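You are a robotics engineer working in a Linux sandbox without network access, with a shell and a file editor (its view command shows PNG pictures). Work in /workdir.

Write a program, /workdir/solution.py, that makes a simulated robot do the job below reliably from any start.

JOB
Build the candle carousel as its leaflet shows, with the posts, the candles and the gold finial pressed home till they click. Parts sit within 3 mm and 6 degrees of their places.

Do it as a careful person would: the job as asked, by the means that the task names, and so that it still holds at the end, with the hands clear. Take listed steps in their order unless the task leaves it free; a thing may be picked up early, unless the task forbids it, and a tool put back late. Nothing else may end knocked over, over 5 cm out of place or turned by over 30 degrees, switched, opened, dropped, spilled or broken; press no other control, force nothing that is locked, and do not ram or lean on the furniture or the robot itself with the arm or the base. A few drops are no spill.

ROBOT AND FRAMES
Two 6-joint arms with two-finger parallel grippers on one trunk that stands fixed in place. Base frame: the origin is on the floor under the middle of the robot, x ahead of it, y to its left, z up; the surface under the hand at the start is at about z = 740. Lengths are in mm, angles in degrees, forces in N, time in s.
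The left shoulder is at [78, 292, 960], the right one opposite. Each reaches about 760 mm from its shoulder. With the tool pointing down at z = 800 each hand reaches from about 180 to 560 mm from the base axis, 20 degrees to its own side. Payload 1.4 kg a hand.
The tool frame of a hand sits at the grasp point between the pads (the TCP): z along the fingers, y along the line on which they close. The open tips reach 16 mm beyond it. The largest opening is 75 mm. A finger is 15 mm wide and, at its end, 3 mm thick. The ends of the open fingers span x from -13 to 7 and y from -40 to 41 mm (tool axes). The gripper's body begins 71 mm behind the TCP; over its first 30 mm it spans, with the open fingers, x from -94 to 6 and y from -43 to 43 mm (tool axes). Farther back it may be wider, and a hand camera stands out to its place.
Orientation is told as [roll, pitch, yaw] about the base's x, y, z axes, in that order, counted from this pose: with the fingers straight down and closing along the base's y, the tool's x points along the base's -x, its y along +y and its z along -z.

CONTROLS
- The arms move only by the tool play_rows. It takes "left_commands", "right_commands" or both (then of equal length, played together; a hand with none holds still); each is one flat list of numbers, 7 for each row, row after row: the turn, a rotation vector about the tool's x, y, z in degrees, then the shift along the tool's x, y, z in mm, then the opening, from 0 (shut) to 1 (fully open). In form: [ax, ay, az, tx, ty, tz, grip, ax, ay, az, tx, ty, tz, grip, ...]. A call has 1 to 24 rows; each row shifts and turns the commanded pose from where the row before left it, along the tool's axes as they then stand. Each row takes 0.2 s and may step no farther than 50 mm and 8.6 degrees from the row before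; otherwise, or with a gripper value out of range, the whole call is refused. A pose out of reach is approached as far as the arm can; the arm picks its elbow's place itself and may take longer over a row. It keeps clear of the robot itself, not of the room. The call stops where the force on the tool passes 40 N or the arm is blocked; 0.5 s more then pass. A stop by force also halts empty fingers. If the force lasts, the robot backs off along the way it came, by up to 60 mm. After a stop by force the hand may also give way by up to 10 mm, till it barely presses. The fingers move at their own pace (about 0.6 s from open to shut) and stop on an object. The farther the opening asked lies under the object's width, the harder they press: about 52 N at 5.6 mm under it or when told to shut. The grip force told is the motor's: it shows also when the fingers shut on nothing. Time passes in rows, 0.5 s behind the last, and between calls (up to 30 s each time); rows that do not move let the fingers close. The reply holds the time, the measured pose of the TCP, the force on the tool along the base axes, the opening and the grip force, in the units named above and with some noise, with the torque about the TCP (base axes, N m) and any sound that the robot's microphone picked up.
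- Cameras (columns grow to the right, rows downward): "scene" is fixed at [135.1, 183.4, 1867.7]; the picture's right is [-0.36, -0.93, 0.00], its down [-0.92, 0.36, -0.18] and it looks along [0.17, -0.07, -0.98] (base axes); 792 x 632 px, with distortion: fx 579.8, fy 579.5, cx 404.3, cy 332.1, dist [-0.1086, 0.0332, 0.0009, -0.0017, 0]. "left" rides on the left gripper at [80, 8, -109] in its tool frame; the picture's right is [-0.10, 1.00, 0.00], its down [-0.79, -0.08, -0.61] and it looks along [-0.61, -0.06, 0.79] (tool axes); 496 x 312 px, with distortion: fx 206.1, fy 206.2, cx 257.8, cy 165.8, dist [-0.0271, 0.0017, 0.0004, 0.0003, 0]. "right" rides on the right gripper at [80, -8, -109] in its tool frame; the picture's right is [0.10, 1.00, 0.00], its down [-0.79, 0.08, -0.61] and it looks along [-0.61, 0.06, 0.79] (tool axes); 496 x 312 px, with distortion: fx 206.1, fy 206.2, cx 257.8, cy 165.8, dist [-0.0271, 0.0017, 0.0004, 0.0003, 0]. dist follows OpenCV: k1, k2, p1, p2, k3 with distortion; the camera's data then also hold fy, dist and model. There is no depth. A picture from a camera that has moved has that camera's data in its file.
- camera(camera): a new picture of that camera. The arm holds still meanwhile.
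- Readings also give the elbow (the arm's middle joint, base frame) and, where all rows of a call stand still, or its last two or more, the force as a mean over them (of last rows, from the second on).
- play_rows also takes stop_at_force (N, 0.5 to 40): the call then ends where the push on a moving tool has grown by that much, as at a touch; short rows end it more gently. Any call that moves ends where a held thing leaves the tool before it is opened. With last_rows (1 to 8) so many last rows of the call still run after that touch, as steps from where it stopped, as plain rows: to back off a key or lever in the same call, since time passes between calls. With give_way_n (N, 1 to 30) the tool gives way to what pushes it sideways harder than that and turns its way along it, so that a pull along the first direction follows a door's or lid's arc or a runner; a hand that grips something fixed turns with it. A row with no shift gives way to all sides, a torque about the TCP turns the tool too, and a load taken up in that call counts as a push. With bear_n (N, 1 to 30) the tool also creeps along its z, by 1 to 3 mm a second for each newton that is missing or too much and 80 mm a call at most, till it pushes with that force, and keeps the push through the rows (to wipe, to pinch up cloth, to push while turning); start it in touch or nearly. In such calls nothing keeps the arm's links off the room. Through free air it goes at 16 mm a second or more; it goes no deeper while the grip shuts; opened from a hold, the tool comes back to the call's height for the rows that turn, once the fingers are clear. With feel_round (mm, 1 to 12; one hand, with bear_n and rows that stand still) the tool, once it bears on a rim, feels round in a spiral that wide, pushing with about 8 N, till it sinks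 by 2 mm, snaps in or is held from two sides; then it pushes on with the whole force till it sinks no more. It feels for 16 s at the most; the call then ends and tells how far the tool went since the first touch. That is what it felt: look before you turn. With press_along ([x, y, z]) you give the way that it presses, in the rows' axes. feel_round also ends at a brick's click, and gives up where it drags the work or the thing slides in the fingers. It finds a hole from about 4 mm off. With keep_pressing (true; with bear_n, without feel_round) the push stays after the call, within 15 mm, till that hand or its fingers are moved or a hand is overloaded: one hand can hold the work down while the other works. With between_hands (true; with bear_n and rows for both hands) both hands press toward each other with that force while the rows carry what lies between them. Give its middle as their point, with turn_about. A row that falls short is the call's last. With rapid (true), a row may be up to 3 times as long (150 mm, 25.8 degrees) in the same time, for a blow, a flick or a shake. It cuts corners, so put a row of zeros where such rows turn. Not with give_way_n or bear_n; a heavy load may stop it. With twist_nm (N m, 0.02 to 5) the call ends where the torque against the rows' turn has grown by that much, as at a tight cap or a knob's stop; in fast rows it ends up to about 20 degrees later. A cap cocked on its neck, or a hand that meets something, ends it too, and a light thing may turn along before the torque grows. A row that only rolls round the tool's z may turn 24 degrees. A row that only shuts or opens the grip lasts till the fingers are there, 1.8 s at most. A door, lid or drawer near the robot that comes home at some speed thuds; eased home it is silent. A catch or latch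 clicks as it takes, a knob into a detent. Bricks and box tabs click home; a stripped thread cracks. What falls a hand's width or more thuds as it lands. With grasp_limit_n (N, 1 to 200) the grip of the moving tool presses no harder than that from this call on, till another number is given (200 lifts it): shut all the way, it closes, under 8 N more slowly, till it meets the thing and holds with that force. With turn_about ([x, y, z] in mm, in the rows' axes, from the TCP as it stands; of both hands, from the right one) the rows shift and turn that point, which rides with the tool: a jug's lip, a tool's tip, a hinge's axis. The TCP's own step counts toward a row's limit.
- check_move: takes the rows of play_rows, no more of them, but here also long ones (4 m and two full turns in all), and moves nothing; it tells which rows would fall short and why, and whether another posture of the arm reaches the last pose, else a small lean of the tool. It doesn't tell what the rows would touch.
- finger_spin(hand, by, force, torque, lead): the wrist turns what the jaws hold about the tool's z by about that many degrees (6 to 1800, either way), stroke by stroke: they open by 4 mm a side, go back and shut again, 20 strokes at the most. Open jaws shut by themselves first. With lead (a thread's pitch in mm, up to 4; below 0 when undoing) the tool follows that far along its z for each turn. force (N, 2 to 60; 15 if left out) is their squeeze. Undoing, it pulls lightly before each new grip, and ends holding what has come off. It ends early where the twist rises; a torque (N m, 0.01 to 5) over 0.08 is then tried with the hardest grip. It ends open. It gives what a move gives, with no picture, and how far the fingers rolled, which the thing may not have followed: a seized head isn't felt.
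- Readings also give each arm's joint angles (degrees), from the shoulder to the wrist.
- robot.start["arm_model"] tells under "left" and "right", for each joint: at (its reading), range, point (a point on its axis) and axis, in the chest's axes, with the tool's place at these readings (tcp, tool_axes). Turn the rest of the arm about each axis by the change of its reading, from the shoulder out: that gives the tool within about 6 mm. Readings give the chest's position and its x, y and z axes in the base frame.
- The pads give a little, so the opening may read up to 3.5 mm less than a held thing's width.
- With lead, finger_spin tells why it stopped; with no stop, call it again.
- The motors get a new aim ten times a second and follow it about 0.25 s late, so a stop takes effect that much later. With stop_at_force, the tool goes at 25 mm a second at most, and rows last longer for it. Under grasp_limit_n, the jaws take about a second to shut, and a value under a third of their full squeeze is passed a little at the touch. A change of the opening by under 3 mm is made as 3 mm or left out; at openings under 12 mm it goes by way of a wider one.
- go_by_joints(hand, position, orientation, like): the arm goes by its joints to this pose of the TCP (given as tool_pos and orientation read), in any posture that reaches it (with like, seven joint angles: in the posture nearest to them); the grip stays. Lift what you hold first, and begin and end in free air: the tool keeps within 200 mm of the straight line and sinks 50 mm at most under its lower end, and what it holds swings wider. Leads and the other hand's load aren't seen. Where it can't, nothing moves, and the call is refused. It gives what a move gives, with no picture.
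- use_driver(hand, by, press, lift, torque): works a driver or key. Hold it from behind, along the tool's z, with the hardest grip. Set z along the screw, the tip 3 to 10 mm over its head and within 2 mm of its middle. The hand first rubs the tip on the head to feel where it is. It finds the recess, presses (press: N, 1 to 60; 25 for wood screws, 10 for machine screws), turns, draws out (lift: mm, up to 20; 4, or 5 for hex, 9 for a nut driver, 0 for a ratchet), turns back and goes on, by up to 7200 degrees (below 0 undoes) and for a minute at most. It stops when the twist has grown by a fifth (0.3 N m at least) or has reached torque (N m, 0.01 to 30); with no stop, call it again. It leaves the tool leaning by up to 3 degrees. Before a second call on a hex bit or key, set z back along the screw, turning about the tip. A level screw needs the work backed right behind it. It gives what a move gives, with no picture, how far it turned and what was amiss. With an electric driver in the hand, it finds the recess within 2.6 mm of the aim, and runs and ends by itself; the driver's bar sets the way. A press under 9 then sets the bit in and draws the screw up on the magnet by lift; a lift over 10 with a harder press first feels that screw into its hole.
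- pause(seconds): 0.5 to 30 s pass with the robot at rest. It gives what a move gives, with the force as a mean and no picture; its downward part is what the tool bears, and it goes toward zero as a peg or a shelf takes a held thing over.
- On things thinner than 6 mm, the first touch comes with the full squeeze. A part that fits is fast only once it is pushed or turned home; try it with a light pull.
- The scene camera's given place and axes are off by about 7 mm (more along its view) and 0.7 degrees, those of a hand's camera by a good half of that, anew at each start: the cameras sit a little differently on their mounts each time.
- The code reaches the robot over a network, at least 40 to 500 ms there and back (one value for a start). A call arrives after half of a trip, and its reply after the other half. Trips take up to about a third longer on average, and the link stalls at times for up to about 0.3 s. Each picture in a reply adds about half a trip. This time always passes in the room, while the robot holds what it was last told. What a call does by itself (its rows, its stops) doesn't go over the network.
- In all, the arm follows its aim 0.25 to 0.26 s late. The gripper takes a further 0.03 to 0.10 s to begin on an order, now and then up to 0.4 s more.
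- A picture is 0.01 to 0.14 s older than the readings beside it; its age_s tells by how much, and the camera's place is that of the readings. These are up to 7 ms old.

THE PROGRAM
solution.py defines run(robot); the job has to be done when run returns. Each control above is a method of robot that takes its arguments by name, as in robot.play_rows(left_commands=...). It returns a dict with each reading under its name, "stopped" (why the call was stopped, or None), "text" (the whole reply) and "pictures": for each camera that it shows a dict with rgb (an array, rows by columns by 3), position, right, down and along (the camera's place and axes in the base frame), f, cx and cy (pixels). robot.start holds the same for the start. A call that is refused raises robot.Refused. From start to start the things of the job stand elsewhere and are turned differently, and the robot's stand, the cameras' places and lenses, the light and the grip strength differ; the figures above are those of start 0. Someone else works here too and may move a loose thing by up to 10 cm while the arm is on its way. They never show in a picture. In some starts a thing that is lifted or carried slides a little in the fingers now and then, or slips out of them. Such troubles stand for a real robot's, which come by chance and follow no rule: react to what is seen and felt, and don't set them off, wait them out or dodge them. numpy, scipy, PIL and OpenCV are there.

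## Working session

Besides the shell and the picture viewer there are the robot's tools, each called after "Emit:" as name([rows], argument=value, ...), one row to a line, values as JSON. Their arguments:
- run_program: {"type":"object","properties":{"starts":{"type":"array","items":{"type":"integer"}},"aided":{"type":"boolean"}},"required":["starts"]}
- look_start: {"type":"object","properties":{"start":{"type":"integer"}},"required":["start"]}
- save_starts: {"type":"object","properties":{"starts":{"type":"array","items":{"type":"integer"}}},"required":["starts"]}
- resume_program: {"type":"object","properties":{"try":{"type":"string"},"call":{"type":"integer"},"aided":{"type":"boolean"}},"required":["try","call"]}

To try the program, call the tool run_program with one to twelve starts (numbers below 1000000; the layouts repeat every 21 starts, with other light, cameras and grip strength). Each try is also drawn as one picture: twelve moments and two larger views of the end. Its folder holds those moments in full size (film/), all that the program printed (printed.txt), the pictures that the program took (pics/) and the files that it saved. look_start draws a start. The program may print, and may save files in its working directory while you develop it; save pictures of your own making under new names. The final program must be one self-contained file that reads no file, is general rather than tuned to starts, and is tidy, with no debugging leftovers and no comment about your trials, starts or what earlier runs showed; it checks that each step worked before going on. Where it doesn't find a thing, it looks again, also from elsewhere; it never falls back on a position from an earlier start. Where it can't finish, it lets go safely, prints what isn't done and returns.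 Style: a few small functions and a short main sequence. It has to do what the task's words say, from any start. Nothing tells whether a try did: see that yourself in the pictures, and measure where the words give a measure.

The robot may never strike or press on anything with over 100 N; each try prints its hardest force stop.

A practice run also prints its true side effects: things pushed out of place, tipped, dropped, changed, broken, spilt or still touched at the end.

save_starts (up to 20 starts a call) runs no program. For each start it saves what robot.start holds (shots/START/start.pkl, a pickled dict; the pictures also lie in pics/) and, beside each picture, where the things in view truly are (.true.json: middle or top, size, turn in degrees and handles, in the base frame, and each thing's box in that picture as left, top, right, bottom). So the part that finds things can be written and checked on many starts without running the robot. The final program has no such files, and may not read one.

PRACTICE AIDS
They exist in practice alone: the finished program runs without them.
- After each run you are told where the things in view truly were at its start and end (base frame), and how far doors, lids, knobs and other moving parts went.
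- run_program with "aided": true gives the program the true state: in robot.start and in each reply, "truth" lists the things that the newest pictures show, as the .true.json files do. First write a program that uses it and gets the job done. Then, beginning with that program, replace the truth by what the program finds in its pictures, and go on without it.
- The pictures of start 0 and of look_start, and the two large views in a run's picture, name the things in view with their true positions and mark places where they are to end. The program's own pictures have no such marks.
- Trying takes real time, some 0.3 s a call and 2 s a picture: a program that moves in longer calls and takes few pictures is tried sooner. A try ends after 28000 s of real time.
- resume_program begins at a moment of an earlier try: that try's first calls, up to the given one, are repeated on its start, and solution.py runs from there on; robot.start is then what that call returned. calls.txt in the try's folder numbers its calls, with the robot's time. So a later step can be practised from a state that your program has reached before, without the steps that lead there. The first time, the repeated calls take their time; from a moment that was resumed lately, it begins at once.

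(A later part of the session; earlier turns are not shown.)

```bash
cd /workdir && cat src/a_geom.py src/b_shape.py src/c_parts.py src/d_vision.py
```

```text
import cv2
import numpy as np
from scipy.ndimage import gaussian_filter1d
from scipy.spatial import ConvexHull

TABLE = 740.0
UP = np.array([0.0, 0.0, 1.0])
DEG = np.pi / 180


# ---------------------------------------------------------------- poses

def turn(vector):
    return cv2.Rodrigues(np.array(vector, float))[0]


def turn_of(R):
    return cv2.Rodrigues(np.ascontiguousarray(R))[0].ravel() if np.trace(R) < 2.99 else \
        np.array([R[2, 1] - R[1, 2], R[0, 2] - R[2, 0], R[1, 0] - R[0, 1]]) / 2


def rx(a):
    return turn([a, 0, 0])


def ry(a):
    return turn([0, a, 0])


def rz(a):
    return turn([0, 0, a])


def pose(p, R=np.eye(3)):
    T = np.eye(4)
    T[:3, :3], T[:3, 3] = R, p
    return T


def inv(T):
    return pose(-T[:3, :3].T @ T[:3, 3], T[:3, :3].T)


def carry(T, points):
    return np.asarray(points) @ T[:3, :3].T + T[:3, 3]


def nudged(T, v):
    """T shifted by v[:3] and turned about its origin by v[3:], both along the parent's axes."""
    return pose(T[:3, 3] + v[:3], turn(v[3:]) @ T[:3, :3])


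def gap(A, B):
    """The nudge that takes pose A to pose B."""
    return np.r_[B[:3, 3] - A[:3, 3], turn_of(B[:3, :3] @ A[:3, :3].T)]


def lifted(T, height):
    return pose(T[:3, 3] + height * UP, T[:3, :3])


def unit(v):
    return v / (np.linalg.norm(v, axis=-1, keepdims=True) + 1e-12)


def swing(a, b):
    """The smallest rotation that takes direction a to direction b."""
    axis = np.cross(a, b)
    return turn(unit(axis) * np.arctan2(np.linalg.norm(axis), a @ b))


# ---------------------------------------------------------------- shapes

RED, GREEN, WALNUT, PINE, BRASS, BLACK, HOLE, PALE, PLAIN = range(9)


class Shape:
    """Turned bodies (x, y, profile of (r, z, paint)) and convex bodies (corners, paint).

    A profile runs from below, round the outside, to the top. PLAIN surfaces hide what lies
    behind them, but their own outline is not looked for."""

    def __init__(self, lathes=(), hulls=()):
        self.cones = np.array([(x, y, *a[:2], *b[:2], a[2]) for x, y, profile in lathes
                               for a, b in zip(profile, profile[1:])], float).reshape(-1, 7)
        self.hulls, rims = [], []
        for corners, paint in hulls:
            hull = ConvexHull(np.array(corners, float))
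            self.hulls.append((np.unique(hull.equations.round(5), axis=0), paint))
            for face, corner_ids in enumerate(hull.simplices):
                for k in range(3):
                    flat = hull.equations[face, :3] @ hull.equations[hull.neighbors[face, k], :3] > 0.9999
                    if not flat and paint != PLAIN:
                        a, b, c = hull.points[np.roll(corner_ids, -k - 1)]
                        rims.append(np.r_[a, b, c, hull.equations[face, :3], paint])
        self.rims = np.array(rims).reshape(-1, 13)
        ring = np.array([(1, 0), (0, 1), (-1, 0), (0, -1)])
        self.extent = np.vstack([np.c_[c[:2] + c[k] * ring, np.full(4, c[k + 1])] for c in self.cones for k in (2, 4)]
                                + [np.array(corners, float) for corners, _ in hulls])
        self.middle = (self.extent.min(0) + self.extent.max(0)) / 2
        self.radius = np.linalg.norm(self.extent - self.middle, axis=1).max()

    def cast(self, eye, rays):
        """For unit rays from the eye: distance to the first surface, its paint and its normal."""
        far, paint, normal = np.full(len(rays), np.inf), np.full(len(rays), -1), np.zeros((len(rays), 3))
        if len(self.cones):
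            x, y, r0, z0, r1, z1, paints = self.cones.T
            rise = np.where(abs(z1 - z0) < 0.01, 0.01, z1 - z0)
            slope = (r1 - r0) / rise
            ox, oy, r, dr = eye[0] - x, eye[1] - y, r0 + slope * (eye[2] - z0), slope * rays[:, 2:]
            a = 1 - rays[:, 2:] ** 2 - dr * dr
            b = ox * rays[:, :1] + oy * rays[:, 1:2] - r * dr
            root = b * b - a * (ox * ox + oy * oy - r * r)
            t = (-b - np.sign(rise) * np.sqrt(abs(root))) / np.where(a == 0, 1e-12, a)
            along = (eye[2] + t * rays[:, 2:] - z0) / rise
            t[(root < 0) | (t < 0) | (along < 0) | (along > 1)] = np.inf
            k, far = t.argmin(1), t.min(1)
            hit = np.isfinite(far)
            k = k[hit]
            outward = unit(eye[:2] + far[hit, None] * rays[hit, :2] - self.cones[k, :2])
            paint[hit], normal[hit] = paints[k], unit(np.c_[outward * rise[k, None], (r0 - r1)[k]])
        for planes, hull_paint in self.hulls:
            rate = rays @ planes[:, :3].T
            t = -(planes[:, :3] @ eye + planes[:, 3]) / np.where(rate == 0, 1e-12, rate)
            enter = np.where(rate < 0, t, -np.inf)
            near = enter.max(1)
            hit = (near > 0) & (near < np.where(rate >= 0, t, np.inf).min(1)) & (near < far - 0.05)
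            far[hit], paint[hit], normal[hit] = near[hit], hull_paint, planes[enter[hit].argmax(1), :3]
        return far, paint, normal

    def borders(self, eye, step):
        """Points on the borders of the surfaces that face the eye: place, tangent, inward direction."""
        found = [np.zeros((0, 9))]
        for x, y, r0, z0, r1, z1, paint in self.cones:
            if paint == PLAIN:
                continue
            dr, dz = r1 - r0, z1 - z0
            distance, bearing = np.hypot(eye[0] - x, eye[1] - y), np.arctan2(eye[1] - y, eye[0] - x)
            for r, z, way in ((r0, z0, 1), (r1, z1, -1)):
                a = np.linspace(0, 2 * np.pi, max(8, int(2 * np.pi * r / step)) if r > 0 else 0, endpoint=False)
                a = a[dz * (distance * np.cos(a - bearing) - r) - dr * (eye[2] - z) > 0]
                c, s, one = np.cos(a), np.sin(a), np.ones(len(a))
                found.append(np.c_[x + r * c, y + r * s, z * one, -s, c, 0 * one, way * np.c_[dr * c, dr * s, dz * one]])
            grazing = (r0 + dr / dz * (eye[2] - z0)) / distance if dz > 0 else 1
            count = round(np.hypot(dr, dz) / step)
            if abs(grazing) < 1 and count:
                t = (np.arange(count)[:, None] + 0.5) / count
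                for side in (-1, 1):
                    c, s = np.cos(bearing + side * np.arccos(grazing)), np.sin(bearing + side * np.arccos(grazing))
                    line = np.array([dr * c, dr * s, dz])
                    found.append(np.c_[[x + r0 * c, y + r0 * s, z0] + t * line,
                                       np.tile(np.r_[line, side * s, -side * c, 0], (count, 1))])
        for a, b, c, normal in self.rims[:, :12].reshape(-1, 4, 3):
            count = round(np.linalg.norm(b - a) / step)
            if normal @ (eye - a) > 0 and count:
                t = (np.arange(count)[:, None] + 0.5) / count
                found.append(np.c_[a + t * (b - a), np.tile(np.r_[b - a, c - a], (count, 1))])
        found = np.vstack(found)
        return found[:, :3], unit(found[:, 3:6]), unit(found[:, 6:])


def box(xs, ys, zs):
    return [(x, y, z) for x in xs for y in ys for z in zs]


def around(count, radius):
    return [(radius * np.cos(a), radius * np.sin(a)) for a in np.arange(count) * 2 * np.pi / count]


def blade(angle):
    corners = [(r, side * half * 0.87, 7 + side * half * 0.5 + lift)
               for r, half in ((11, 3), (69, 12)) for side in (-1, 1) for lift in (-1, 1)]
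    return np.array(corners) @ rz(angle).T, PINE


SOCKETS = [(78, 0), (-78, 0)]
CUPS = [(58, 62), (58, -62), (-58, 62), (-58, -62)]
PEGS = around(3, 34)
SLOTS = {"post 1": (0, 30), "post 2": (60, 30), "candle 1": (-60, -30), "candle 2": (0, -30),
         "candle 3": (60, -30), "candle 4": (-60, 30)}

SHAPES = {
    "base": Shape(
        [(0, 0, [(104.2, 0, WALNUT), (105.9, 3, WALNUT), (106.1, 8, WALNUT), (103.3, 14, WALNUT), (100.4, 18, WALNUT),
                 (11.9, 18, PLAIN), (11.9, 22.6, BRASS), (2.5, 22.6, PLAIN), (2.5, 52, PLAIN), (0, 57, PLAIN)])]
        + [(x, y, [(14, 18, PINE), (14, 31, PINE), (9.05, 31, PLAIN), (9.05, 18, PLAIN)]) for x, y in SOCKETS]
        + [(x, y, [(10.75, 18, PLAIN), (10.75, 28.5, BRASS), (7.2, 28.5, PLAIN), (7.2, 18, PLAIN)]) for x, y in CUPS]),
    "turntable": Shape(
        [(0, 0, [(0, 0, PLAIN), (53, 0, RED), (53, 6, PINE), (9, 6, PINE), (9, 70, PINE), (6.5, 70, PINE),
                 (6.5, 145, PINE), (3, 145, BRASS), (3, 178, BRASS), (0, 179, PLAIN)])]
        + [(x, y, [(3, 6, PINE), (3, 14, PINE), (0, 14, PLAIN)]) for x, y in PEGS]),
    "toadstool": Shape([(0, 0, [(0, 0, PALE), (8.5, 0, PALE), (8.5, 24, RED), (14, 24, RED), (15, 34, RED),
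                                (11, 42, RED), (0, 46, PLAIN)])]),
    "tree": Shape([(0, 0, [(0, 0, PLAIN), (11, 0, PLAIN), (11, 12, GREEN), (15, 12, GREEN), (15, 20, GREEN), (10, 29, GREEN),
                           (13, 29, GREEN), (13, 36, GREEN), (0, 62, PLAIN)])]),
    "post": Shape([(0, 0, [(0, 0, PINE), (8.5, 0, PINE), (8.5, 25, PLAIN), (8.5, 42, PINE), (8, 50, PINE), (9, 112, GREEN), (9, 118, PINE),
                           (9, 133, PINE), (3.7, 133, PINE), (3.7, 146, PINE), (0, 146, PLAIN)])]),
    "candle": Shape([(0, 0, [(0, 0, RED), (6.8, 0, RED), (6.8, 59, RED), (1.5, 66, RED), (0, 66, PLAIN)])]),
    "bridge": Shape([(x, 0, [(r, 14.1, PLAIN), (0, 14.1, PLAIN)]) for x, r in ((-78, 4.5), (0, 6.5), (78, 4.5))],
                    [(box((-96, 96), (-14, 14), (0, 14)), GREEN)]),
    "fan": Shape([(0, 0, [(0, 0, RED), (13, 0, RED), (13, 24, RED), (3.5, 24, PLAIN), (0, 24, PLAIN)])],
                 [blade(k * np.pi / 4) for k in range(8)]),
    "finial": Shape([(0, 0, [(0, 0, PLAIN), (3.3, 0, BRASS), (9, 0, BRASS), (9, 12, BRASS), (11, 20, BRASS), (8.5, 26, BRASS),
                             (2.5, 30, BRASS), (0.5, 36, BRASS), (0, 36, PLAIN)])]),
    "block": Shape(hulls=[(box((-85, 85), (-52, 52), (0, 23)), PINE)]),
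}


def hand_shape(side, opening):
    """The gripper with its camera, in the tool's frame."""
    sign = 1 if side == "left" else -1
    tip = [(5.5, 0, 15.5), (5.5, 3, 15.5), (-4, 0, 15), (-4, 2, 15)]
    knee = [(5.5, 0, -14), (5.5, 6.8, -14), (-25, 0, -14), (-25, 2, -14)]
    root = [(5.5, 0, -63), (5.5, 24, -54), (5.5, 25, -63), (-60, 0, -63), (-60, 10, -63)]
    hulls = [(np.array(corners) * [1, way, 1] + [0, way * opening / 2, 0], paint) for way in (-1, 1)
             for corners, paint in ((tip + knee, BLACK), (knee + root, BLACK),
                                    (box((-94, 5.5), (0, 25), (-71, -63)), PLAIN))]
    hulls.append((box((-94, 5.5), (sign * (opening / 2 - 35), sign * opening / 2), (-76, -64)), PLAIN))
    hulls.append((box((-94, 6), (-43, 43), (-101, -74)), PLAIN))
    hulls.append((box((-95, -10), (-33, 33), (-205, -101)), PLAIN))
    return Shape(hulls=hulls)


# ---------------------------------------------------------------- pictures

def ramp(x, low, high):
    return np.clip((x - low) / (high - low), 0, 1)


class Picture:
    """A picture, balanced on the grey table, with a map for each paint of how well the pixels match it."""

    def __init__(self, data):
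        self.focal = np.array([data["f"], data.get("fy", data["f"])])
        self.centre = np.array([data["cx"], data["cy"]])
        self.lens = np.array(data.get("dist", np.zeros(5)), float)
        left, _, right = np.linalg.svd(np.array([data["right"], data["down"], data["along"]]).T)
        self.stated = pose(data["position"], left @ right)
        self.size = np.array(data["rgb"].shape[1::-1])
        rgb = data["rgb"].astype(np.float32)
        self.rgb = rgb / self.table_grey(rgb)
        hue, sat, val = cv2.split(cv2.cvtColor(self.rgb, cv2.COLOR_RGB2HSV))
        hue = (hue + 60) % 360 - 60
        yellow = ramp(hue, 27, 33) * ramp(hue, 68, 55)
        self.paints = np.array([
            ramp(hue, -22, -12) * ramp(hue, 19, 11) * ramp(sat, 0.3, 0.55) * ramp(val, 0.1, 0.25),
            ramp(hue, 60, 90) * ramp(hue, 175, 155) * ramp(sat, 0.12, 0.28) * ramp(val * sat, 0.02, 0.06),
            ramp(hue, 8, 16) * ramp(hue, 37, 31) * ramp(sat, 0.2, 0.38) * ramp(val, 1.05, 0.85) * ramp(val, 0.04, 0.1),
            yellow * ramp(sat, 0.1, 0.22) * ramp(sat + 0.4 * val, 1.15, 1.0) * ramp(val, 0.35, 0.65),
            yellow * ramp(sat + 0.4 * val, 0.75, 1.0) * ramp(val, 0.15, 0.4),
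            ramp(val, 0.5, 0.25) * ramp(val * sat, 0.16, 0.07),
            ramp(val, 1.0, 0.0),
            ramp(sat, 0.3, 0.15) * ramp(val, 0.3, 0.55),
        ], np.float32)

    def table_grey(self, rgb):
        spots = np.mgrid[200:660:10, -500:600:10, TABLE:TABLE + 1].reshape(3, -1).T
        spots = carry(inv(self.stated), spots)
        pixels = self.project(spots[spots[:, 2] > 30])
        pixels = pixels[self.inside(pixels)].astype(int)
        for colours in (rgb[pixels[:, 1], pixels[:, 0]], rgb.reshape(-1, 3)[::7]):
            grey = colours[(colours.max(1) > 85) & (np.ptp(colours, axis=1) < 0.24 * colours.max(1))]
            if len(grey) > 60:
                return np.median(grey, axis=0)
        return np.float32([170, 170, 170])

    def project(self, points):
        """Pixels of points that are given in the camera's frame."""
        x, y = (points[:, :2] / np.maximum(points[:, 2:], 1)).T
        k1, k2, p1, p2, _ = self.lens
        r = np.minimum(x * x + y * y, 4)
        scale = 1 + k1 * r + k2 * r * r
        return np.c_[x * scale + 2 * p1 * x * y + p2 * (r + 2 * x * x),
                     y * scale + 2 * p2 * x * y + p1 * (r + 2 * y * y)] * self.focal + self.centre

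    def rays(self, pixels):
        flat = (np.array(pixels, float).reshape(-1, 1, 2) - self.centre) / self.focal
        flat = cv2.undistortPoints(flat, np.eye(3), self.lens).reshape(-1, 2)
        return unit(np.c_[flat, np.ones(len(flat))])

    def inside(self, pixels, margin=1):
        return ((pixels >= margin) & (pixels <= self.size - 1 - margin)).all(-1)


def look_up(image, pixels, how=cv2.INTER_LINEAR):
    pixels = pixels.astype(np.float32)
    return cv2.remap(image, pixels[..., 0], pixels[..., 1], how, borderMode=cv2.BORDER_REPLICATE)


def first_hit(bodies, rays):
    """Distance, paint and normal of what rays from the camera meet among (shape, pose in the camera)."""
    far, paint, normal = np.full(len(rays), np.inf), np.full(len(rays), -1), np.zeros((len(rays), 3))
    for shape, T in bodies:
        middle = carry(T, shape.middle)
        near = np.flatnonzero(middle @ middle - np.maximum(rays @ middle, 0) ** 2 < shape.radius ** 2)
        if len(near):
            t, p, n = shape.cast(inv(T)[:3, 3], rays[near] @ T[:3, :3])
            hit = t < far[near]
            far[near[hit]], paint[near[hit]], normal[near[hit]] = t[hit], p[hit], n[hit] @ T[:3, :3].T
    return far, paint, normal


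class Outline:
    """The edges that a shape at pose T in the camera should show among the other bodies."""

    def __init__(self, picture, shape, T, others=(), up=None, spacing=2.5):
        step = spacing * np.linalg.norm(carry(T, shape.middle)) / picture.focal[0]
        points, tangents, inward = shape.borders(inv(T)[:3, 3], step)
        seen = carry(T, points)
        keep = picture.inside(picture.project(seen), 3) & (seen[:, 2] > 15)
        points, seen = points[keep], seen[keep]
        tangents, inward = tangents[keep] @ T[:3, :3].T, inward[keep] @ T[:3, :3].T
        rays, distance = unit(seen), np.linalg.norm(seen, axis=1)
        out = unit(np.cross(rays, tangents))
        out *= -np.sign((out * inward).sum(1, keepdims=True)) / picture.focal[0]
        far, paint, normal = first_hit([(shape, T)], unit(rays - 0.1 * out))
        _, beyond, beyond_normal = first_hit([(shape, T), *others], unit(rays + 0.1 * out))
        shade = (beyond_normal - normal) @ (T[:3, 2] if up is None else up)
        keep = (abs(far - distance) < 3) & (paint != PLAIN) & ((beyond != paint) | (shade > 0.7))
        for side in (-1.5, 2.5):
            keep &= first_hit(others, unit(rays + side * out))[0] > distance - 1
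        self.points, self.shaded = points[keep], (beyond == paint)[keep]
        self.paint = np.where(self.shaded, HOLE, paint[keep])
        self.pixels = picture.project(seen[keep])
        along = unit(picture.project((seen + 0.1 * tangents)[keep]) - self.pixels)
        across = np.c_[along[:, 1], -along[:, 0]]
        self.normals = across * np.sign((across * (picture.project((seen + distance[:, None] * out)[keep])
                                                   - self.pixels)).sum(1, keepdims=True))

    def contrast(self, picture, pixels, reach):
        """How much better the picture matches each edge's paint just inside these pixels than outside."""
        result = np.zeros(pixels.shape[:2], np.float32)
        for paint in np.unique(self.paint):
            ours = self.paint == paint
            offset = reach * self.normals[ours, None]
            image = -picture.rgb[..., 1] if paint == HOLE else picture.paints[paint]
            step = look_up(image, pixels[ours] - offset) - look_up(image, pixels[ours] + offset)
            result[ours] = np.clip(step * (4 if paint == HOLE else 1.5), -1, 1)
        return result

    def candidates(self, picture, reach, count=4):
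        """For each edge point the likeliest edges along its normal: offsets in pixels, and qualities."""
        offsets = np.arange(-reach - 1.5, reach + 1.6, 0.25)
        lines = self.pixels[:, None] + offsets[:, None] * self.normals[:, None]
        aside = np.c_[self.normals[:, 1], -self.normals[:, 0]][:, None]
        colours = sum(look_up(picture.rgb, lines + k * aside, cv2.INTER_CUBIC) for k in (-0.7, 0, 0.7)) / 3
        slope = 4 * np.linalg.norm(gaussian_filter1d(colours, 1.5, axis=1, order=1), axis=2)
        before, here, after = slope[:, :-2], slope[:, 1:-1], slope[:, 2:]
        quality = ((here > before) & (here >= after)) * ramp(here, 0.03, 0.16) \
            * np.maximum(self.contrast(picture, lines[:, 1:-1], 1.3), 0)
        exact = offsets[1:-1] + 0.125 * (before - after) / np.minimum(before - 2 * here + after, -1e-9)
        best = np.argsort(-quality, axis=1)[:, :count]
        quality = np.take_along_axis(quality, best, 1)
        return np.where(quality > 0, np.take_along_axis(exact, best, 1), 0), quality

    def rates(self, picture, T):
        """Pixels that each edge point moves along its normal per unit of nudge to T."""
        arms = self.points @ T[:3, :3].T
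        seen = arms + T[:3, 3]
        shift = np.array([((picture.project(seen + 0.1 * axis) - picture.project(seen)) * self.normals).sum(1) * 10
                          for axis in np.eye(3)]).T
        return np.c_[shift, np.cross(arms, shift)]
```

```bash
cd /workdir && cat src/e_fit.py src/f_kin.py src/g_world.py
```

```text
def slide_to_match(picture, outline, T, spread):
    """T, changed within its spread so that the whole outline moves to where it matches the picture best."""
    arm = outline.points.mean(0) @ T[:3, :3].T
    here = picture.project((T[:3, 3] + arm)[None])[0]
    moves = np.array([picture.project((T[:3, 3] + arm + v[:3] + np.cross(v[3:], arm))[None])[0] - here
                      for v in np.eye(6) * 1e-3]).T * 1e3
    in_picture = moves @ spread @ moves.T + np.eye(2) * 0.5
    reach = np.minimum(3.5 * np.sqrt(np.diag(in_picture)), 70).astype(int)
    if reach.max() < 4:
        return T
    stride = 1 if reach.prod() < 400 else 2
    shifts = np.mgrid[-reach[0]:reach[0] + 1:stride, -reach[1]:reach[1] + 1:stride].reshape(2, -1).T
    cost = (shifts @ np.linalg.inv(in_picture) * shifts).sum(1)
    shifts, cost = shifts[cost < 14], cost[cost < 14]
    match = outline.contrast(picture, outline.pixels[:, None] + shifts, 2.0).mean(0)
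    best = shifts[np.argmax(match - 0.008 * cost)]
    return nudged(T, spread @ moves.T @ np.linalg.solve(in_picture, best))


def fit_outline(picture, shape, expected, spread, others=(), up=None):
    """Fits a shape that is expected at a pose in the camera, with this covariance, to the picture's edges.

    Gives None if too little is in view; else the pose, the edges' information matrix and gradient at that
    pose, and the share of the expected edges that was found."""
    outline = Outline(picture, shape, expected, others, up, 4.0)
    if len(outline.points) < 8:
        return None
    T = slide_to_match(picture, outline, expected, spread)
    prior = np.linalg.inv(spread + np.diag([1e-3] * 3 + [1e-7] * 3))
    rates = outline.rates(picture, expected)
    doubt = np.sqrt(np.percentile((rates @ spread * rates).sum(1), 80))
    for reach, widths in ((9, (4, 3, 2.2)), (5, (2.2, 1.6, 1.2)), (3, (1.2, 0.9, 0.7)), (2, (0.6, 0.5, 0.45))):
        if widths[0] > max(2 * doubt, 1.3):
            continue
        outline = Outline(picture, shape, T, others, up)
        if len(outline.points) < 12:
            return None
        offsets, quality = outline.candidates(picture, reach)
        rates = np.c_[outline.rates(picture, T), ~outline.shaded]
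        off, step = np.r_[gap(expected, T), 0], np.zeros(7)
        stiffness = np.diag([0.0] * 6 + [1 / EDGE_BIAS ** 2])
        stiffness[:6, :6] = prior
        for width in np.repeat(widths, 2):
            belief = quality * np.exp(-0.5 * ((offsets - (rates @ step)[:, None]) / width) ** 2)
            belief /= belief.sum(1, keepdims=True) + 0.25
            weight = 1 / (max(width, EDGE_NOISE) ** 2 * (1 + belief.sum() / EDGE_COUNT))
            information = weight * (rates.T * belief.sum(1)) @ rates
            pull = weight * rates.T @ (belief * offsets).sum(1)
            step = np.linalg.solve(information + stiffness, pull - stiffness @ off)
        T = nudged(T, step[:6])
    pull -= information[:, :6] @ step[:6]
    share = information[:6, 6] / (information[6, 6] + stiffness[6, 6])
    found = (belief.sum(1) > 0.4).mean()
    return T, information[:6, :6] - np.outer(share, information[6, :6]), pull[:6] - share * pull[6], found


EDGE_NOISE, EDGE_BIAS, EDGE_COUNT = 0.45, 0.2, 60


# ---------------------------------------------------------------- the arms' geometry

SIDES = ("left", "right")
SHOULDERS = {"left": np.array([60.0, 300, 960]), "right": np.array([60.0, -300, 960])}
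WRIST_TO_TCP = np.array([44, 0, 166.3])
DOWNWARD = np.diag([-1.0, 1, -1])
JOINT_RANGE = np.array([[-148, -88, -88, -178, -88, -118], [148, 118, 85, -2, 88, 118]]) * DEG
BACKLASH = np.array([0.16, 0.02, 0, 0, 0.06, 0.03]) * DEG
FRICTION = np.array([0.23, 0.85, 0.6, 0.4, 0.45, 0.42]) * DEG


def forward(q):
    """The tool's pose from the shoulder at these joint angles."""
    plane, pitch = rz(q[0]), ry(q[1] + q[2] + q[3])
    wrist = plane @ ([20, 0, 0] + ry(q[1])[:, 2] * 264 + ry(q[1] + q[2]) @ [245, 0, 60] - pitch[:, 2] * 74)
    R = plane @ pitch @ rx(q[4]) @ rz(q[5]) @ DOWNWARD
    return pose(wrist + R @ WRIST_TO_TCP, R)


def inverse(T):
    """Joint angles for a pose from the shoulder, and how many mm the arm could still stretch there."""
    wrist = T[:3, 3] - T[:3, :3] @ WRIST_TO_TCP
    bearing = np.arctan2(wrist[1], wrist[0])
    M = rz(-bearing) @ T[:3, :3] @ DOWNWARD
    pitch = np.arctan2(M[0, 2], M[2, 2])
    x, z = np.hypot(*wrist[:2]) - 20 + 74 * np.sin(pitch), wrist[2] + 74 * np.cos(pitch)
    span, forearm = np.hypot(x, z), np.hypot(245, 60)
    upper = np.arctan2(x, z) - np.arccos(np.clip((264 ** 2 + span ** 2 - forearm ** 2) / (528 * span), -1, 1))
    elbow = np.arctan2(60, 245) - np.arctan2(z - 264 * np.cos(upper), x - 264 * np.sin(upper)) - upper
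    return np.array([bearing, upper, elbow, pitch - upper - elbow, -np.arcsin(np.clip(M[1, 2], -1, 1)),
                     np.arctan2(M[1, 0], M[1, 1])]), 264 + forearm - span


def leverage(q):
    """How far ahead of each joint the weight beyond it hangs, in metres."""
    elbow = 0.264 * np.sin(q[1])
    forearm = 0.245 * np.cos(q[1] + q[2]) + 0.06 * np.sin(q[1] + q[2])
    hand = -0.18 * np.sin(q[1] + q[2] + q[3]) * np.cos(q[4])
    return np.array([0, 3.4 * elbow + 2.2 * forearm + 1.4 * hand, 2.2 * forearm + 1.4 * hand, 1.4 * hand, 0, 0])


def facing(yaw, tilt):
    """The tool's axes with the fingers leaning forward from straight down by tilt, toward yaw."""
    return rz(yaw) @ ry(-tilt) @ DOWNWARD


def tool_reading(reply, side):
    roll, pitch, yaw = np.array(reply[side + "_orientation"]) * DEG
    return pose(reply[side + "_tool_pos"] - SHOULDERS[side], rz(yaw) @ ry(pitch) @ rx(roll) @ DOWNWARD)


# ---------------------------------------------------------------- what is known of the world

def doubts(shift, tilt=0.0, spin=0.0):
    """Standard deviations of a nudge: shift in mm (one or three), tilt and spin in degrees."""
    return np.r_[np.ones(3) * shift, np.array([tilt, tilt, spin]) * DEG]


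def kind(name):
    return name.split()[0]


class World:
    """A Kalman filter over the poses of parts and cameras and the errors of the arms.

    Every frame has a parent, an anchor pose in it and a nudge to that pose, which is part of the state."""

    def __init__(self, start):
        self.state, self.covariance = np.zeros(0), np.zeros((0, 0))
        self.rows, self.parent, self.anchor = {}, {}, {}
        self.joints, self.hands, self.stated_mount = {}, {}, {}
        self.put("scene camera", None, Picture(start["pictures"]["scene"]).stated, doubts(8, 0.7, 0.7))
        for side in SIDES:
            model = start["arm_model"][side]
            tool = pose(model["tcp"] + 960 * UP, turn(turn_of(np.array(model["tool_axes"]).T @ DOWNWARD)) @ DOWNWARD)
            self.stated_mount[side] = inv(tool) @ Picture(start["pictures"][side]).stated
            self.put(side + " shoulder", None, pose(SHOULDERS[side] - 8 * UP, ry(-0.8 * DEG)), doubts([18, 12, 6], 0.5))
            self.reset(side + " offsets", np.array([1, 1, 1, 4, 3.5, 3.5]) * DEG)
            self.reset(side + " sag", np.array([0, 0.5, 0.5, 0.8, 0, 0]) * DEG)
            self.reset(side + " play", PLAY)
            self.put(side, side + " shoulder", np.eye(4), doubts(1.5, 0.2, 0.2))
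            self.put(side + " camera", side, self.stated_mount[side], doubts(3.5, 0.4, 0.4))
            self.joints[side] = inverse(tool_reading(start, side))[0]
            self.hands[side] = hand_shape(side, start[side + "_opening"])

    def reset(self, name, deviations):
        if name not in self.rows:
            self.rows[name] = np.arange(6) + len(self.state)
            self.state, self.covariance = np.pad(self.state, (0, 6)), np.pad(self.covariance, (0, 6))
        rows = self.rows[name]
        self.state[rows] = self.covariance[rows] = self.covariance[:, rows] = 0
        self.covariance[rows, rows] = deviations ** 2

    def loosen(self, name, deviations):
        self.covariance[self.rows[name], self.rows[name]] += deviations ** 2

    def put(self, name, parent, local, deviations):
        self.parent[name], self.anchor[name] = parent, local
        self.reset(name, deviations)

    def hand_over(self, name, parent, deviations):
        self.put(name, parent, self.relative(parent, name), deviations)

    def arm_moved(self, side, joints):
        """Takes new joint angles; the farther the arm went, the less is known of the play in its joints."""
        kept = np.exp(-np.abs(joints - self.joints[side]).max() / (6 * DEG))
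        rows = self.rows[side + " play"]
        self.state[rows] *= kept
        self.covariance[rows] *= kept
        self.covariance[:, rows] *= kept
        self.loosen(side + " play", PLAY * np.sqrt(1 - kept ** 2))
        self.joints[side] = joints

    def bend(self, side, q, state):
        part = [state[self.rows[side + name]] for name in (" offsets", " play", " sag")]
        return part[0] + part[1] + part[2] * leverage(q)

    def pose(self, name, state=None):
        if name is None:
            return np.eye(4)
        state = self.state if state is None else state
        local = nudged(self.anchor[name], state[self.rows[name]])
        if name in SIDES:
            local = forward(self.joints[name] + self.bend(name, self.joints[name], state)) @ local
        return self.pose(self.parent[name], state) @ local

    def relative(self, frame, name, state=None):
        return inv(self.pose(frame, state)) @ self.pose(name, state)

    def solve(self, side, T):
        """Joint readings at which the tool truly has pose T, and the arm's stretch to spare."""
        flange = inv(self.pose(side + " shoulder")) @ T @ inv(nudged(self.anchor[side], self.state[self.rows[side]]))
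        q, spare = inverse(flange)
        return q - self.bend(side, q, self.state), spare

    def chain(self, name):
        if name is None:
            return []
        errors = [name + part for part in (" offsets", " play", " sag")] if name in SIDES else []
        return [name] + errors + self.chain(self.parent[name])

    def sensitivity(self, frame, name, state, about):
        """The nudge from the pose `about` to the pose of name in frame, and its derivative by the state."""
        now = gap(about, self.relative(frame, name, state))
        slope = np.zeros((6, len(state)))
        for block in set(self.chain(frame)) ^ set(self.chain(name)):
            for row in self.rows[block]:
                if self.covariance[row, row] > 0:
                    moved = state.copy()
                    moved[row] += 1e-4
                    slope[:, row] = (gap(about, self.relative(frame, name, moved)) - now) * 1e4
        return now, slope

    def spread(self, frame, name):
        slope = self.sensitivity(frame, name, self.state, self.relative(frame, name))[1]
        return slope @ self.covariance @ slope.T

    def learn(self, frame, name, measured, information, pull):
        """Takes in a measurement of the pose of name in frame."""
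        state = self.state
        for _ in range(3):
            off, slope = self.sensitivity(frame, name, state, measured)
            shared = self.covariance @ slope.T
            gain = shared @ np.linalg.inv(np.eye(6) + information @ slope @ shared)
            before, state = state, self.state + gain @ (pull - information @ (off + slope @ (self.state - state)))
            if np.abs(slope[3:] @ (state - before)).max() < 0.3 * DEG:
                break
        self.state = state
        self.covariance -= gain @ information @ shared.T
        self.covariance = (self.covariance + self.covariance.T) / 2

    def things(self):
        return [name for name in self.parent if kind(name) in SHAPES]

    def shape(self, name):
        return self.hands[name] if name in SIDES else SHAPES[kind(name)]

    def fit(self, picture, camera, name, expected=None, spread=None):
        """Fits a thing's outline to a picture, near where it is believed to be unless told otherwise."""
        eye = inv(self.pose(camera))
        others = [(self.shape(other), eye @ self.pose(other)) for other in self.things() + list(SIDES) if other != name]
        if expected is None:
            expected, spread = self.relative(camera, name), self.spread(camera, name)
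        return fit_outline(picture, self.shape(name), expected, spread, others, eye[:3, 2])

    def observe(self, picture, camera, name, needed=0.55):
        """Learns from a thing in a picture. Gives the share of its outline that was found, None if out of view."""
        fit = self.fit(picture, camera, name)
        if fit and fit[3] >= needed:
            self.learn(camera, name, *fit[:3])
        return fit and fit[3]


PLAY = np.array([0.08, 0.06, 0.07, 0.08, 0.06, 0.1]) * DEG
```

```bash
cd /workdir && cat src/h_arm.py build.py x/dev.py x/t1.py mont.py tab.py
```

```text
# ---------------------------------------------------------------- moving an arm

class Arm:
    """Moves one arm to true poses, making up for the friction and backlash of its joints."""

    def __init__(self, robot, world, side):
        self.robot, self.world, self.side = robot, world, side
        self.aim = tool_reading(robot.start, side)
        self.motors = inverse(self.aim)[0]
        self.slack = np.zeros(6)
        self.lead = {1: FRICTION.copy(), -1: -FRICTION}
        self.opening = self.width = 75.0
        self.reply = robot.start

    def pose(self):
        return self.world.pose(self.side)

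    def track(self, motors):
        self.slack = np.clip(self.slack - (motors - self.motors), -BACKLASH, BACKLASH)
        self.motors = motors

    def read(self, tool):
        self.track(inverse(tool)[0])
        self.world.arm_moved(self.side, self.motors + self.slack)

    def play(self, aims, **options):
        """Sends the tool's aim through these poses, a row for each."""
        for first in range(0, len(aims), 24):
            rows = []
            for aim in aims[first:first + 24]:
                step, self.aim = inv(self.aim) @ aim, aim
                rows += [*(turn_of(step[:3, :3]) / DEG), *step[:3, 3], self.opening / 75]
            self.reply = self.robot.play_rows(**{self.side + "_commands": [float(v) for v in rows]}, **options)
        self.read(tool_reading(self.reply, self.side))
        if abs(self.reply[self.side + "_opening"] - self.width) > 0.3:
            self.width = self.reply[self.side + "_opening"]
            self.world.hands[self.side] = hand_shape(self.side, self.width)

    def follow(self, path, rest=1, **options):
        """Moves the joints through a path of angles, each joint's aim leading by its friction."""
        links, way, aims = self.motors + self.slack, np.zeros(6), []
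        aim = inverse(self.aim)[0]
        for q in path:
            moving = np.abs(q - links) > 0.015 * DEG
            way, links = np.where(moving, np.sign(q - links), way), np.where(moving, q, links)
            aim = np.where(way == 0, aim, links + way * BACKLASH + np.where(way > 0, self.lead[1], self.lead[-1]))
            aims.append(forward(aim))
        for q in path[:-1]:
            self.track(q)
        self.play(aims + aims[-1:] * rest, **options)
        for sign, lead in self.lead.items():
            lead[way == sign] = np.clip(aim - self.motors, sign * FRICTION - 1.5 * DEG, sign * FRICTION + 1.5 * DEG)[way == sign]

    def line(self, goals, step=30.0):
        """Joint angles along straight lines through the goal poses, slowing down toward the last."""
        path, here, q = [], self.pose(), self.motors
        for number, goal in enumerate(goals):
            change, end = gap(here, goal), self.world.solve(self.side, goal)[0]
            count = int(max(np.linalg.norm(change[:3]) / step, np.linalg.norm(change[3:]) / (5.5 * DEG),
                            np.abs(end - q).max() / (6.5 * DEG))) + 1
            shares = np.arange(1, count + 1) / count
            if number == len(goals) - 1 and np.linalg.norm(change[:3]) / count > 8:
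                shares = np.r_[shares[:-1], 1 - np.array([0.4, 0.1, 0]) / count]
            path += [self.world.solve(self.side, nudged(here, change * share))[0] for share in shares]
            here, q = goal, end
        return path

    def move(self, *goals, step=30.0, **options):
        self.follow(self.line(goals, step), **options)

    def picture(self):
        """A picture from the hand's camera, taken at rest."""
        for _ in range(3):
            picture = Picture(self.robot.camera(camera=self.side)["pictures"][self.side])
            before = forward(self.motors)
            self.read(pose(-SHOULDERS[self.side]) @ picture.stated @ inv(self.world.stated_mount[self.side]))
            if np.linalg.norm(gap(before, forward(self.motors)) * doubts(1, 200 / DEG, 200 / DEG)) < 1.2:
                break
        return picture
import glob,sys
src=''.join(open(f).read() for f in sorted(glob.glob('/workdir/src/*.py')))
for f in sys.argv[1:]: src+='\n\n'+open(f).read()
open('/workdir/solution.py','w').write(src)
import sys,glob,pickle,json,inspect,os
os.environ['OMP_NUM_THREADS']=os.environ['OPENBLAS_NUM_THREADS']='1'
sys.path[:0]=['/workdir','/workdir/x']
for f in sorted(glob.glob('/workdir/src/*.py')): exec(compile(open(f).read(),f,'exec'))
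from mont import mont
from scipy.spatial import cKDTree
np.set_printoptions(precision=2,suppress=True,linewidth=170)
def defaults(f): return {k:v.default for k,v in inspect.signature(f).parameters.items()}
def truth(s):
    th={}
    for c in ('scene','left','right'):
        for t in json.load(open(f'/workdir/shots/{s}/pics/000_{c}.true.json'))['things']: th[(t['name'],tuple(t['centre']))]=t
    return list(th.values())
def start(s): return pickle.load(open(f'/workdir/shots/{s}/start.pkl','rb'))
def cov(t,r): return np.diag(np.r_[np.ones(3)*t,np.ones(3)*r*DEG]**2)
def draw(pic,shape,T,others=(),box=500,pad=10,up=None):
    o=Outline(pic,shape,T,others,up);u=o.pixels
    if not len(u): return np.zeros((50,50,3),np.uint8)
    x0,y0=np.maximum(u.min(0).astype(int)-pad,0);x1,y1=np.minimum(u.max(0).astype(int)+pad,pic.size)
    s=min(box/(x1-x0),box/(y1-y0),9)
    im=cv2.resize(np.clip(pic.rgb[y0:y1,x0:x1,::-1]*170,0,255).astype(np.uint8),None,fx=s,fy=s,interpolation=cv2.INTER_CUBIC)
    d,q=o.candidates(pic,2);ok=((abs(d)<.7)&(q>.2)).any(1)
    for p,k in zip(u,ok): cv2.circle(im,tuple((((p-[x0,y0]+.5)*s-.5)*16).astype(int)),18,(255,255,0) if k else (255,0,255),-1,cv2.LINE_AA,4)
    return cv2.rotate(im,cv2.ROTATE_180) if pic.size[0]==496 else im
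def joint(build,P,free,views,widths=(1.5,1.2,1,.8,.6,.5,.4,.4),psig=2.,quiet=False):
    """views: list of dict(pic,T,others,sig)"""
    P=dict(P);P0=dict(P);n=len(free)
    for v in views: v.setdefault('T0',v['T'])
    for w in widths:
        sh=build(**P);alt=[build(**{**P,k:P[k]+.02}) for k in free]
        A=np.eye(n)/psig**2;b=np.array([P0[k]-P[k] for k in free])/psig**2;keep=[];E=[]
        for v in views:
            pic,T=v['pic'],v['T'];o=Outline(pic,sh,T,v.get('others',()),v.get('up'))
            d,q=o.candidates(pic,3);J=o.rates(pic,T);eye=inv(T)[:3,3];step=2.5*np.linalg.norm(carry(T,sh.middle))/pic.focal[0]
            K=[]
            for a in alt:
                X=a.borders(eye,step)[0];dist,i=cKDTree(X).query(o.points)
                K.append(((pic.project(carry(T,X[i]))-o.pixels)*o.normals).sum(1)/.02*(dist<.06))
            K=np.array(K).T.reshape(len(d),n);bel=q*np.exp(-.5*(d/w)**2);bel/=bel.sum(1,keepdims=True)+.25;W=bel.sum(1)/w**2;r=(bel*d).sum(1)/w**2
            pr=np.linalg.inv(v.get('sig',cov(10,3)));H=(J.T*W)@J+pr;g=J.T@r-pr@gap(v['T0'],T);B=(K.T*W)@J;Hi=np.linalg.inv(H)
            A+=(K.T*W)@K-B@Hi@B.T;b+=K.T@r-B@Hi@g;keep.append((Hi,g,B));E.append(((bel*d*d).sum(),bel.sum(),(bel.sum(1)>.4).sum(),len(d)))
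        x=np.linalg.solve(A,b)
        for k,y in zip(free,x): P[k]+=y
        for v,(Hi,g,B) in zip(views,keep): v['T']=nudged(v['T'],Hi@(g-B.T@x))
    E=np.sum(E,0);sd=np.sqrt(np.diag(np.linalg.inv(A)))
    if not quiet: print('rms %.3f found %.2f'%(np.sqrt(E[0]/E[1]),E[2]/E[3]),' '.join(f'{k}={P[k]:.2f}'+(f'~{s:.1f}' if s>.15 else '') for k,s in zip(free,sd)))
    return P
from dev import *
import lib0,time
for s in (23,36):
    lg=pickle.load(open(f'/workdir/runs/006_start{s}/log.pkl','rb'));st=start(s);W=World(st);b=lg[0]['base']
    Ms=np.array([gap(W.stated_mount[l['h']],inv(lib0.read(l['read'],l['h']))@Picture(l['pic']).stated) for l in lg[8:] if l['tag']=='still'])/doubts(1,1,1);print('stated mount',Ms[:15].mean(0),Ms[:15].std(0))
    W.put('base',None,pose(b['centre'][:2]+[740],rz(b['yaw']*DEG)),doubts([.3,.3,.3],.05,.3))
    for i,l in enumerate(lg):
        if l['tag']!='still': continue
        h=l['h'];p=Picture(l['pic']);q=inverse(pose(-SHOULDERS[h])@p.stated@inv(W.stated_mount[h]))[0]
        W.arm_moved(h,q-BACKLASH*np.sign(q-W.joints[h]));W.hands[h]=hand_shape(h,l['read'][h+'_opening']);t=time.time()
        e=W.relative(h+' camera','base');ff=W.observe(p,h+' camera',h);f=W.observe(p,h+' camera','base');g=gap(e,W.relative(h+' camera','base'))/doubts(1,1,1)
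        if i%26<16 and s==36 or i%26==25: print(i,h,'%.2f %.2f'%(ff,f),g,W.state[W.rows[h+' camera']]/doubts(1,1,1),W.state[W.rows[h]][:3],'%.2f'%(time.time()-t))
import sys, cv2, numpy as np
def mont(ims, cols, out):
    h=max(i.shape[0] for i in ims); w=max(i.shape[1] for i in ims)
    rows=(len(ims)+cols-1)//cols
    M=np.zeros((rows*h,cols*w,3),np.uint8)
    for k,i in enumerate(ims):
        M[k//cols*h:k//cols*h+i.shape[0],k%cols*w:k%cols*w+i.shape[1]]=i
    cv2.imwrite(out,M)
if __name__=='__main__':
    out=sys.argv[1]; cols=int(sys.argv[2]); s=float(sys.argv[3])
    ims=[]
    for f in sys.argv[4:]:
        i=cv2.imread(f); i=cv2.resize(i,None,fx=s,fy=s,interpolation=cv2.INTER_CUBIC if s>1 else cv2.INTER_AREA)
        cv2.putText(i,'/'.join(f.split('/')[-3:]),(3,12),0,0.4,(0,255,255),1)
        ims.append(i)
    mont(ims,cols,out)
import json,pickle,glob,numpy as np
short={'carousel base':'base','carousel turntable':'tt','wooden fir tree':'tree','wooden toadstool':'toad','green bridge':'br','carousel fan wheel':'fan','turned post':'post','red carousel candle':'cand','gold finial':'fin','drilled storage block':'blk'}
for s in range(23):
    th={}
    for c in ('scene','left','right'):
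        for t in json.load(open(f'shots/{s}/pics/000_{c}.true.json'))['things']:
            th[(t['name'],tuple(t['centre']))]=t
    d=pickle.load(open(f'shots/{s}/start.pkl','rb'))
    sc=d['pictures']['scene']
    print(s,'cam',sc['position'].round(),sc['along'].round(2),round(sc['f']),'L',np.round(d['left_tool_pos']),'R',np.round(d['right_tool_pos']))
    print('   ',' '.join(f"{short.get(t['name'],t['name'])}({t['centre'][0]:.0f},{t['centre'][1]:.0f}"+(f",{t['yaw']:.0f}" if short.get(t['name']) in('base','br','blk','fin') else '')+(f",t{t['tilt']}" if t['tilt'] else '')+")" for t in sorted(th.values(),key=lambda t:t['name']) if short.get(t['name']) not in ('cand','post')), 'z',set(t['foot_top_z'][0] for t in th.values()))
```

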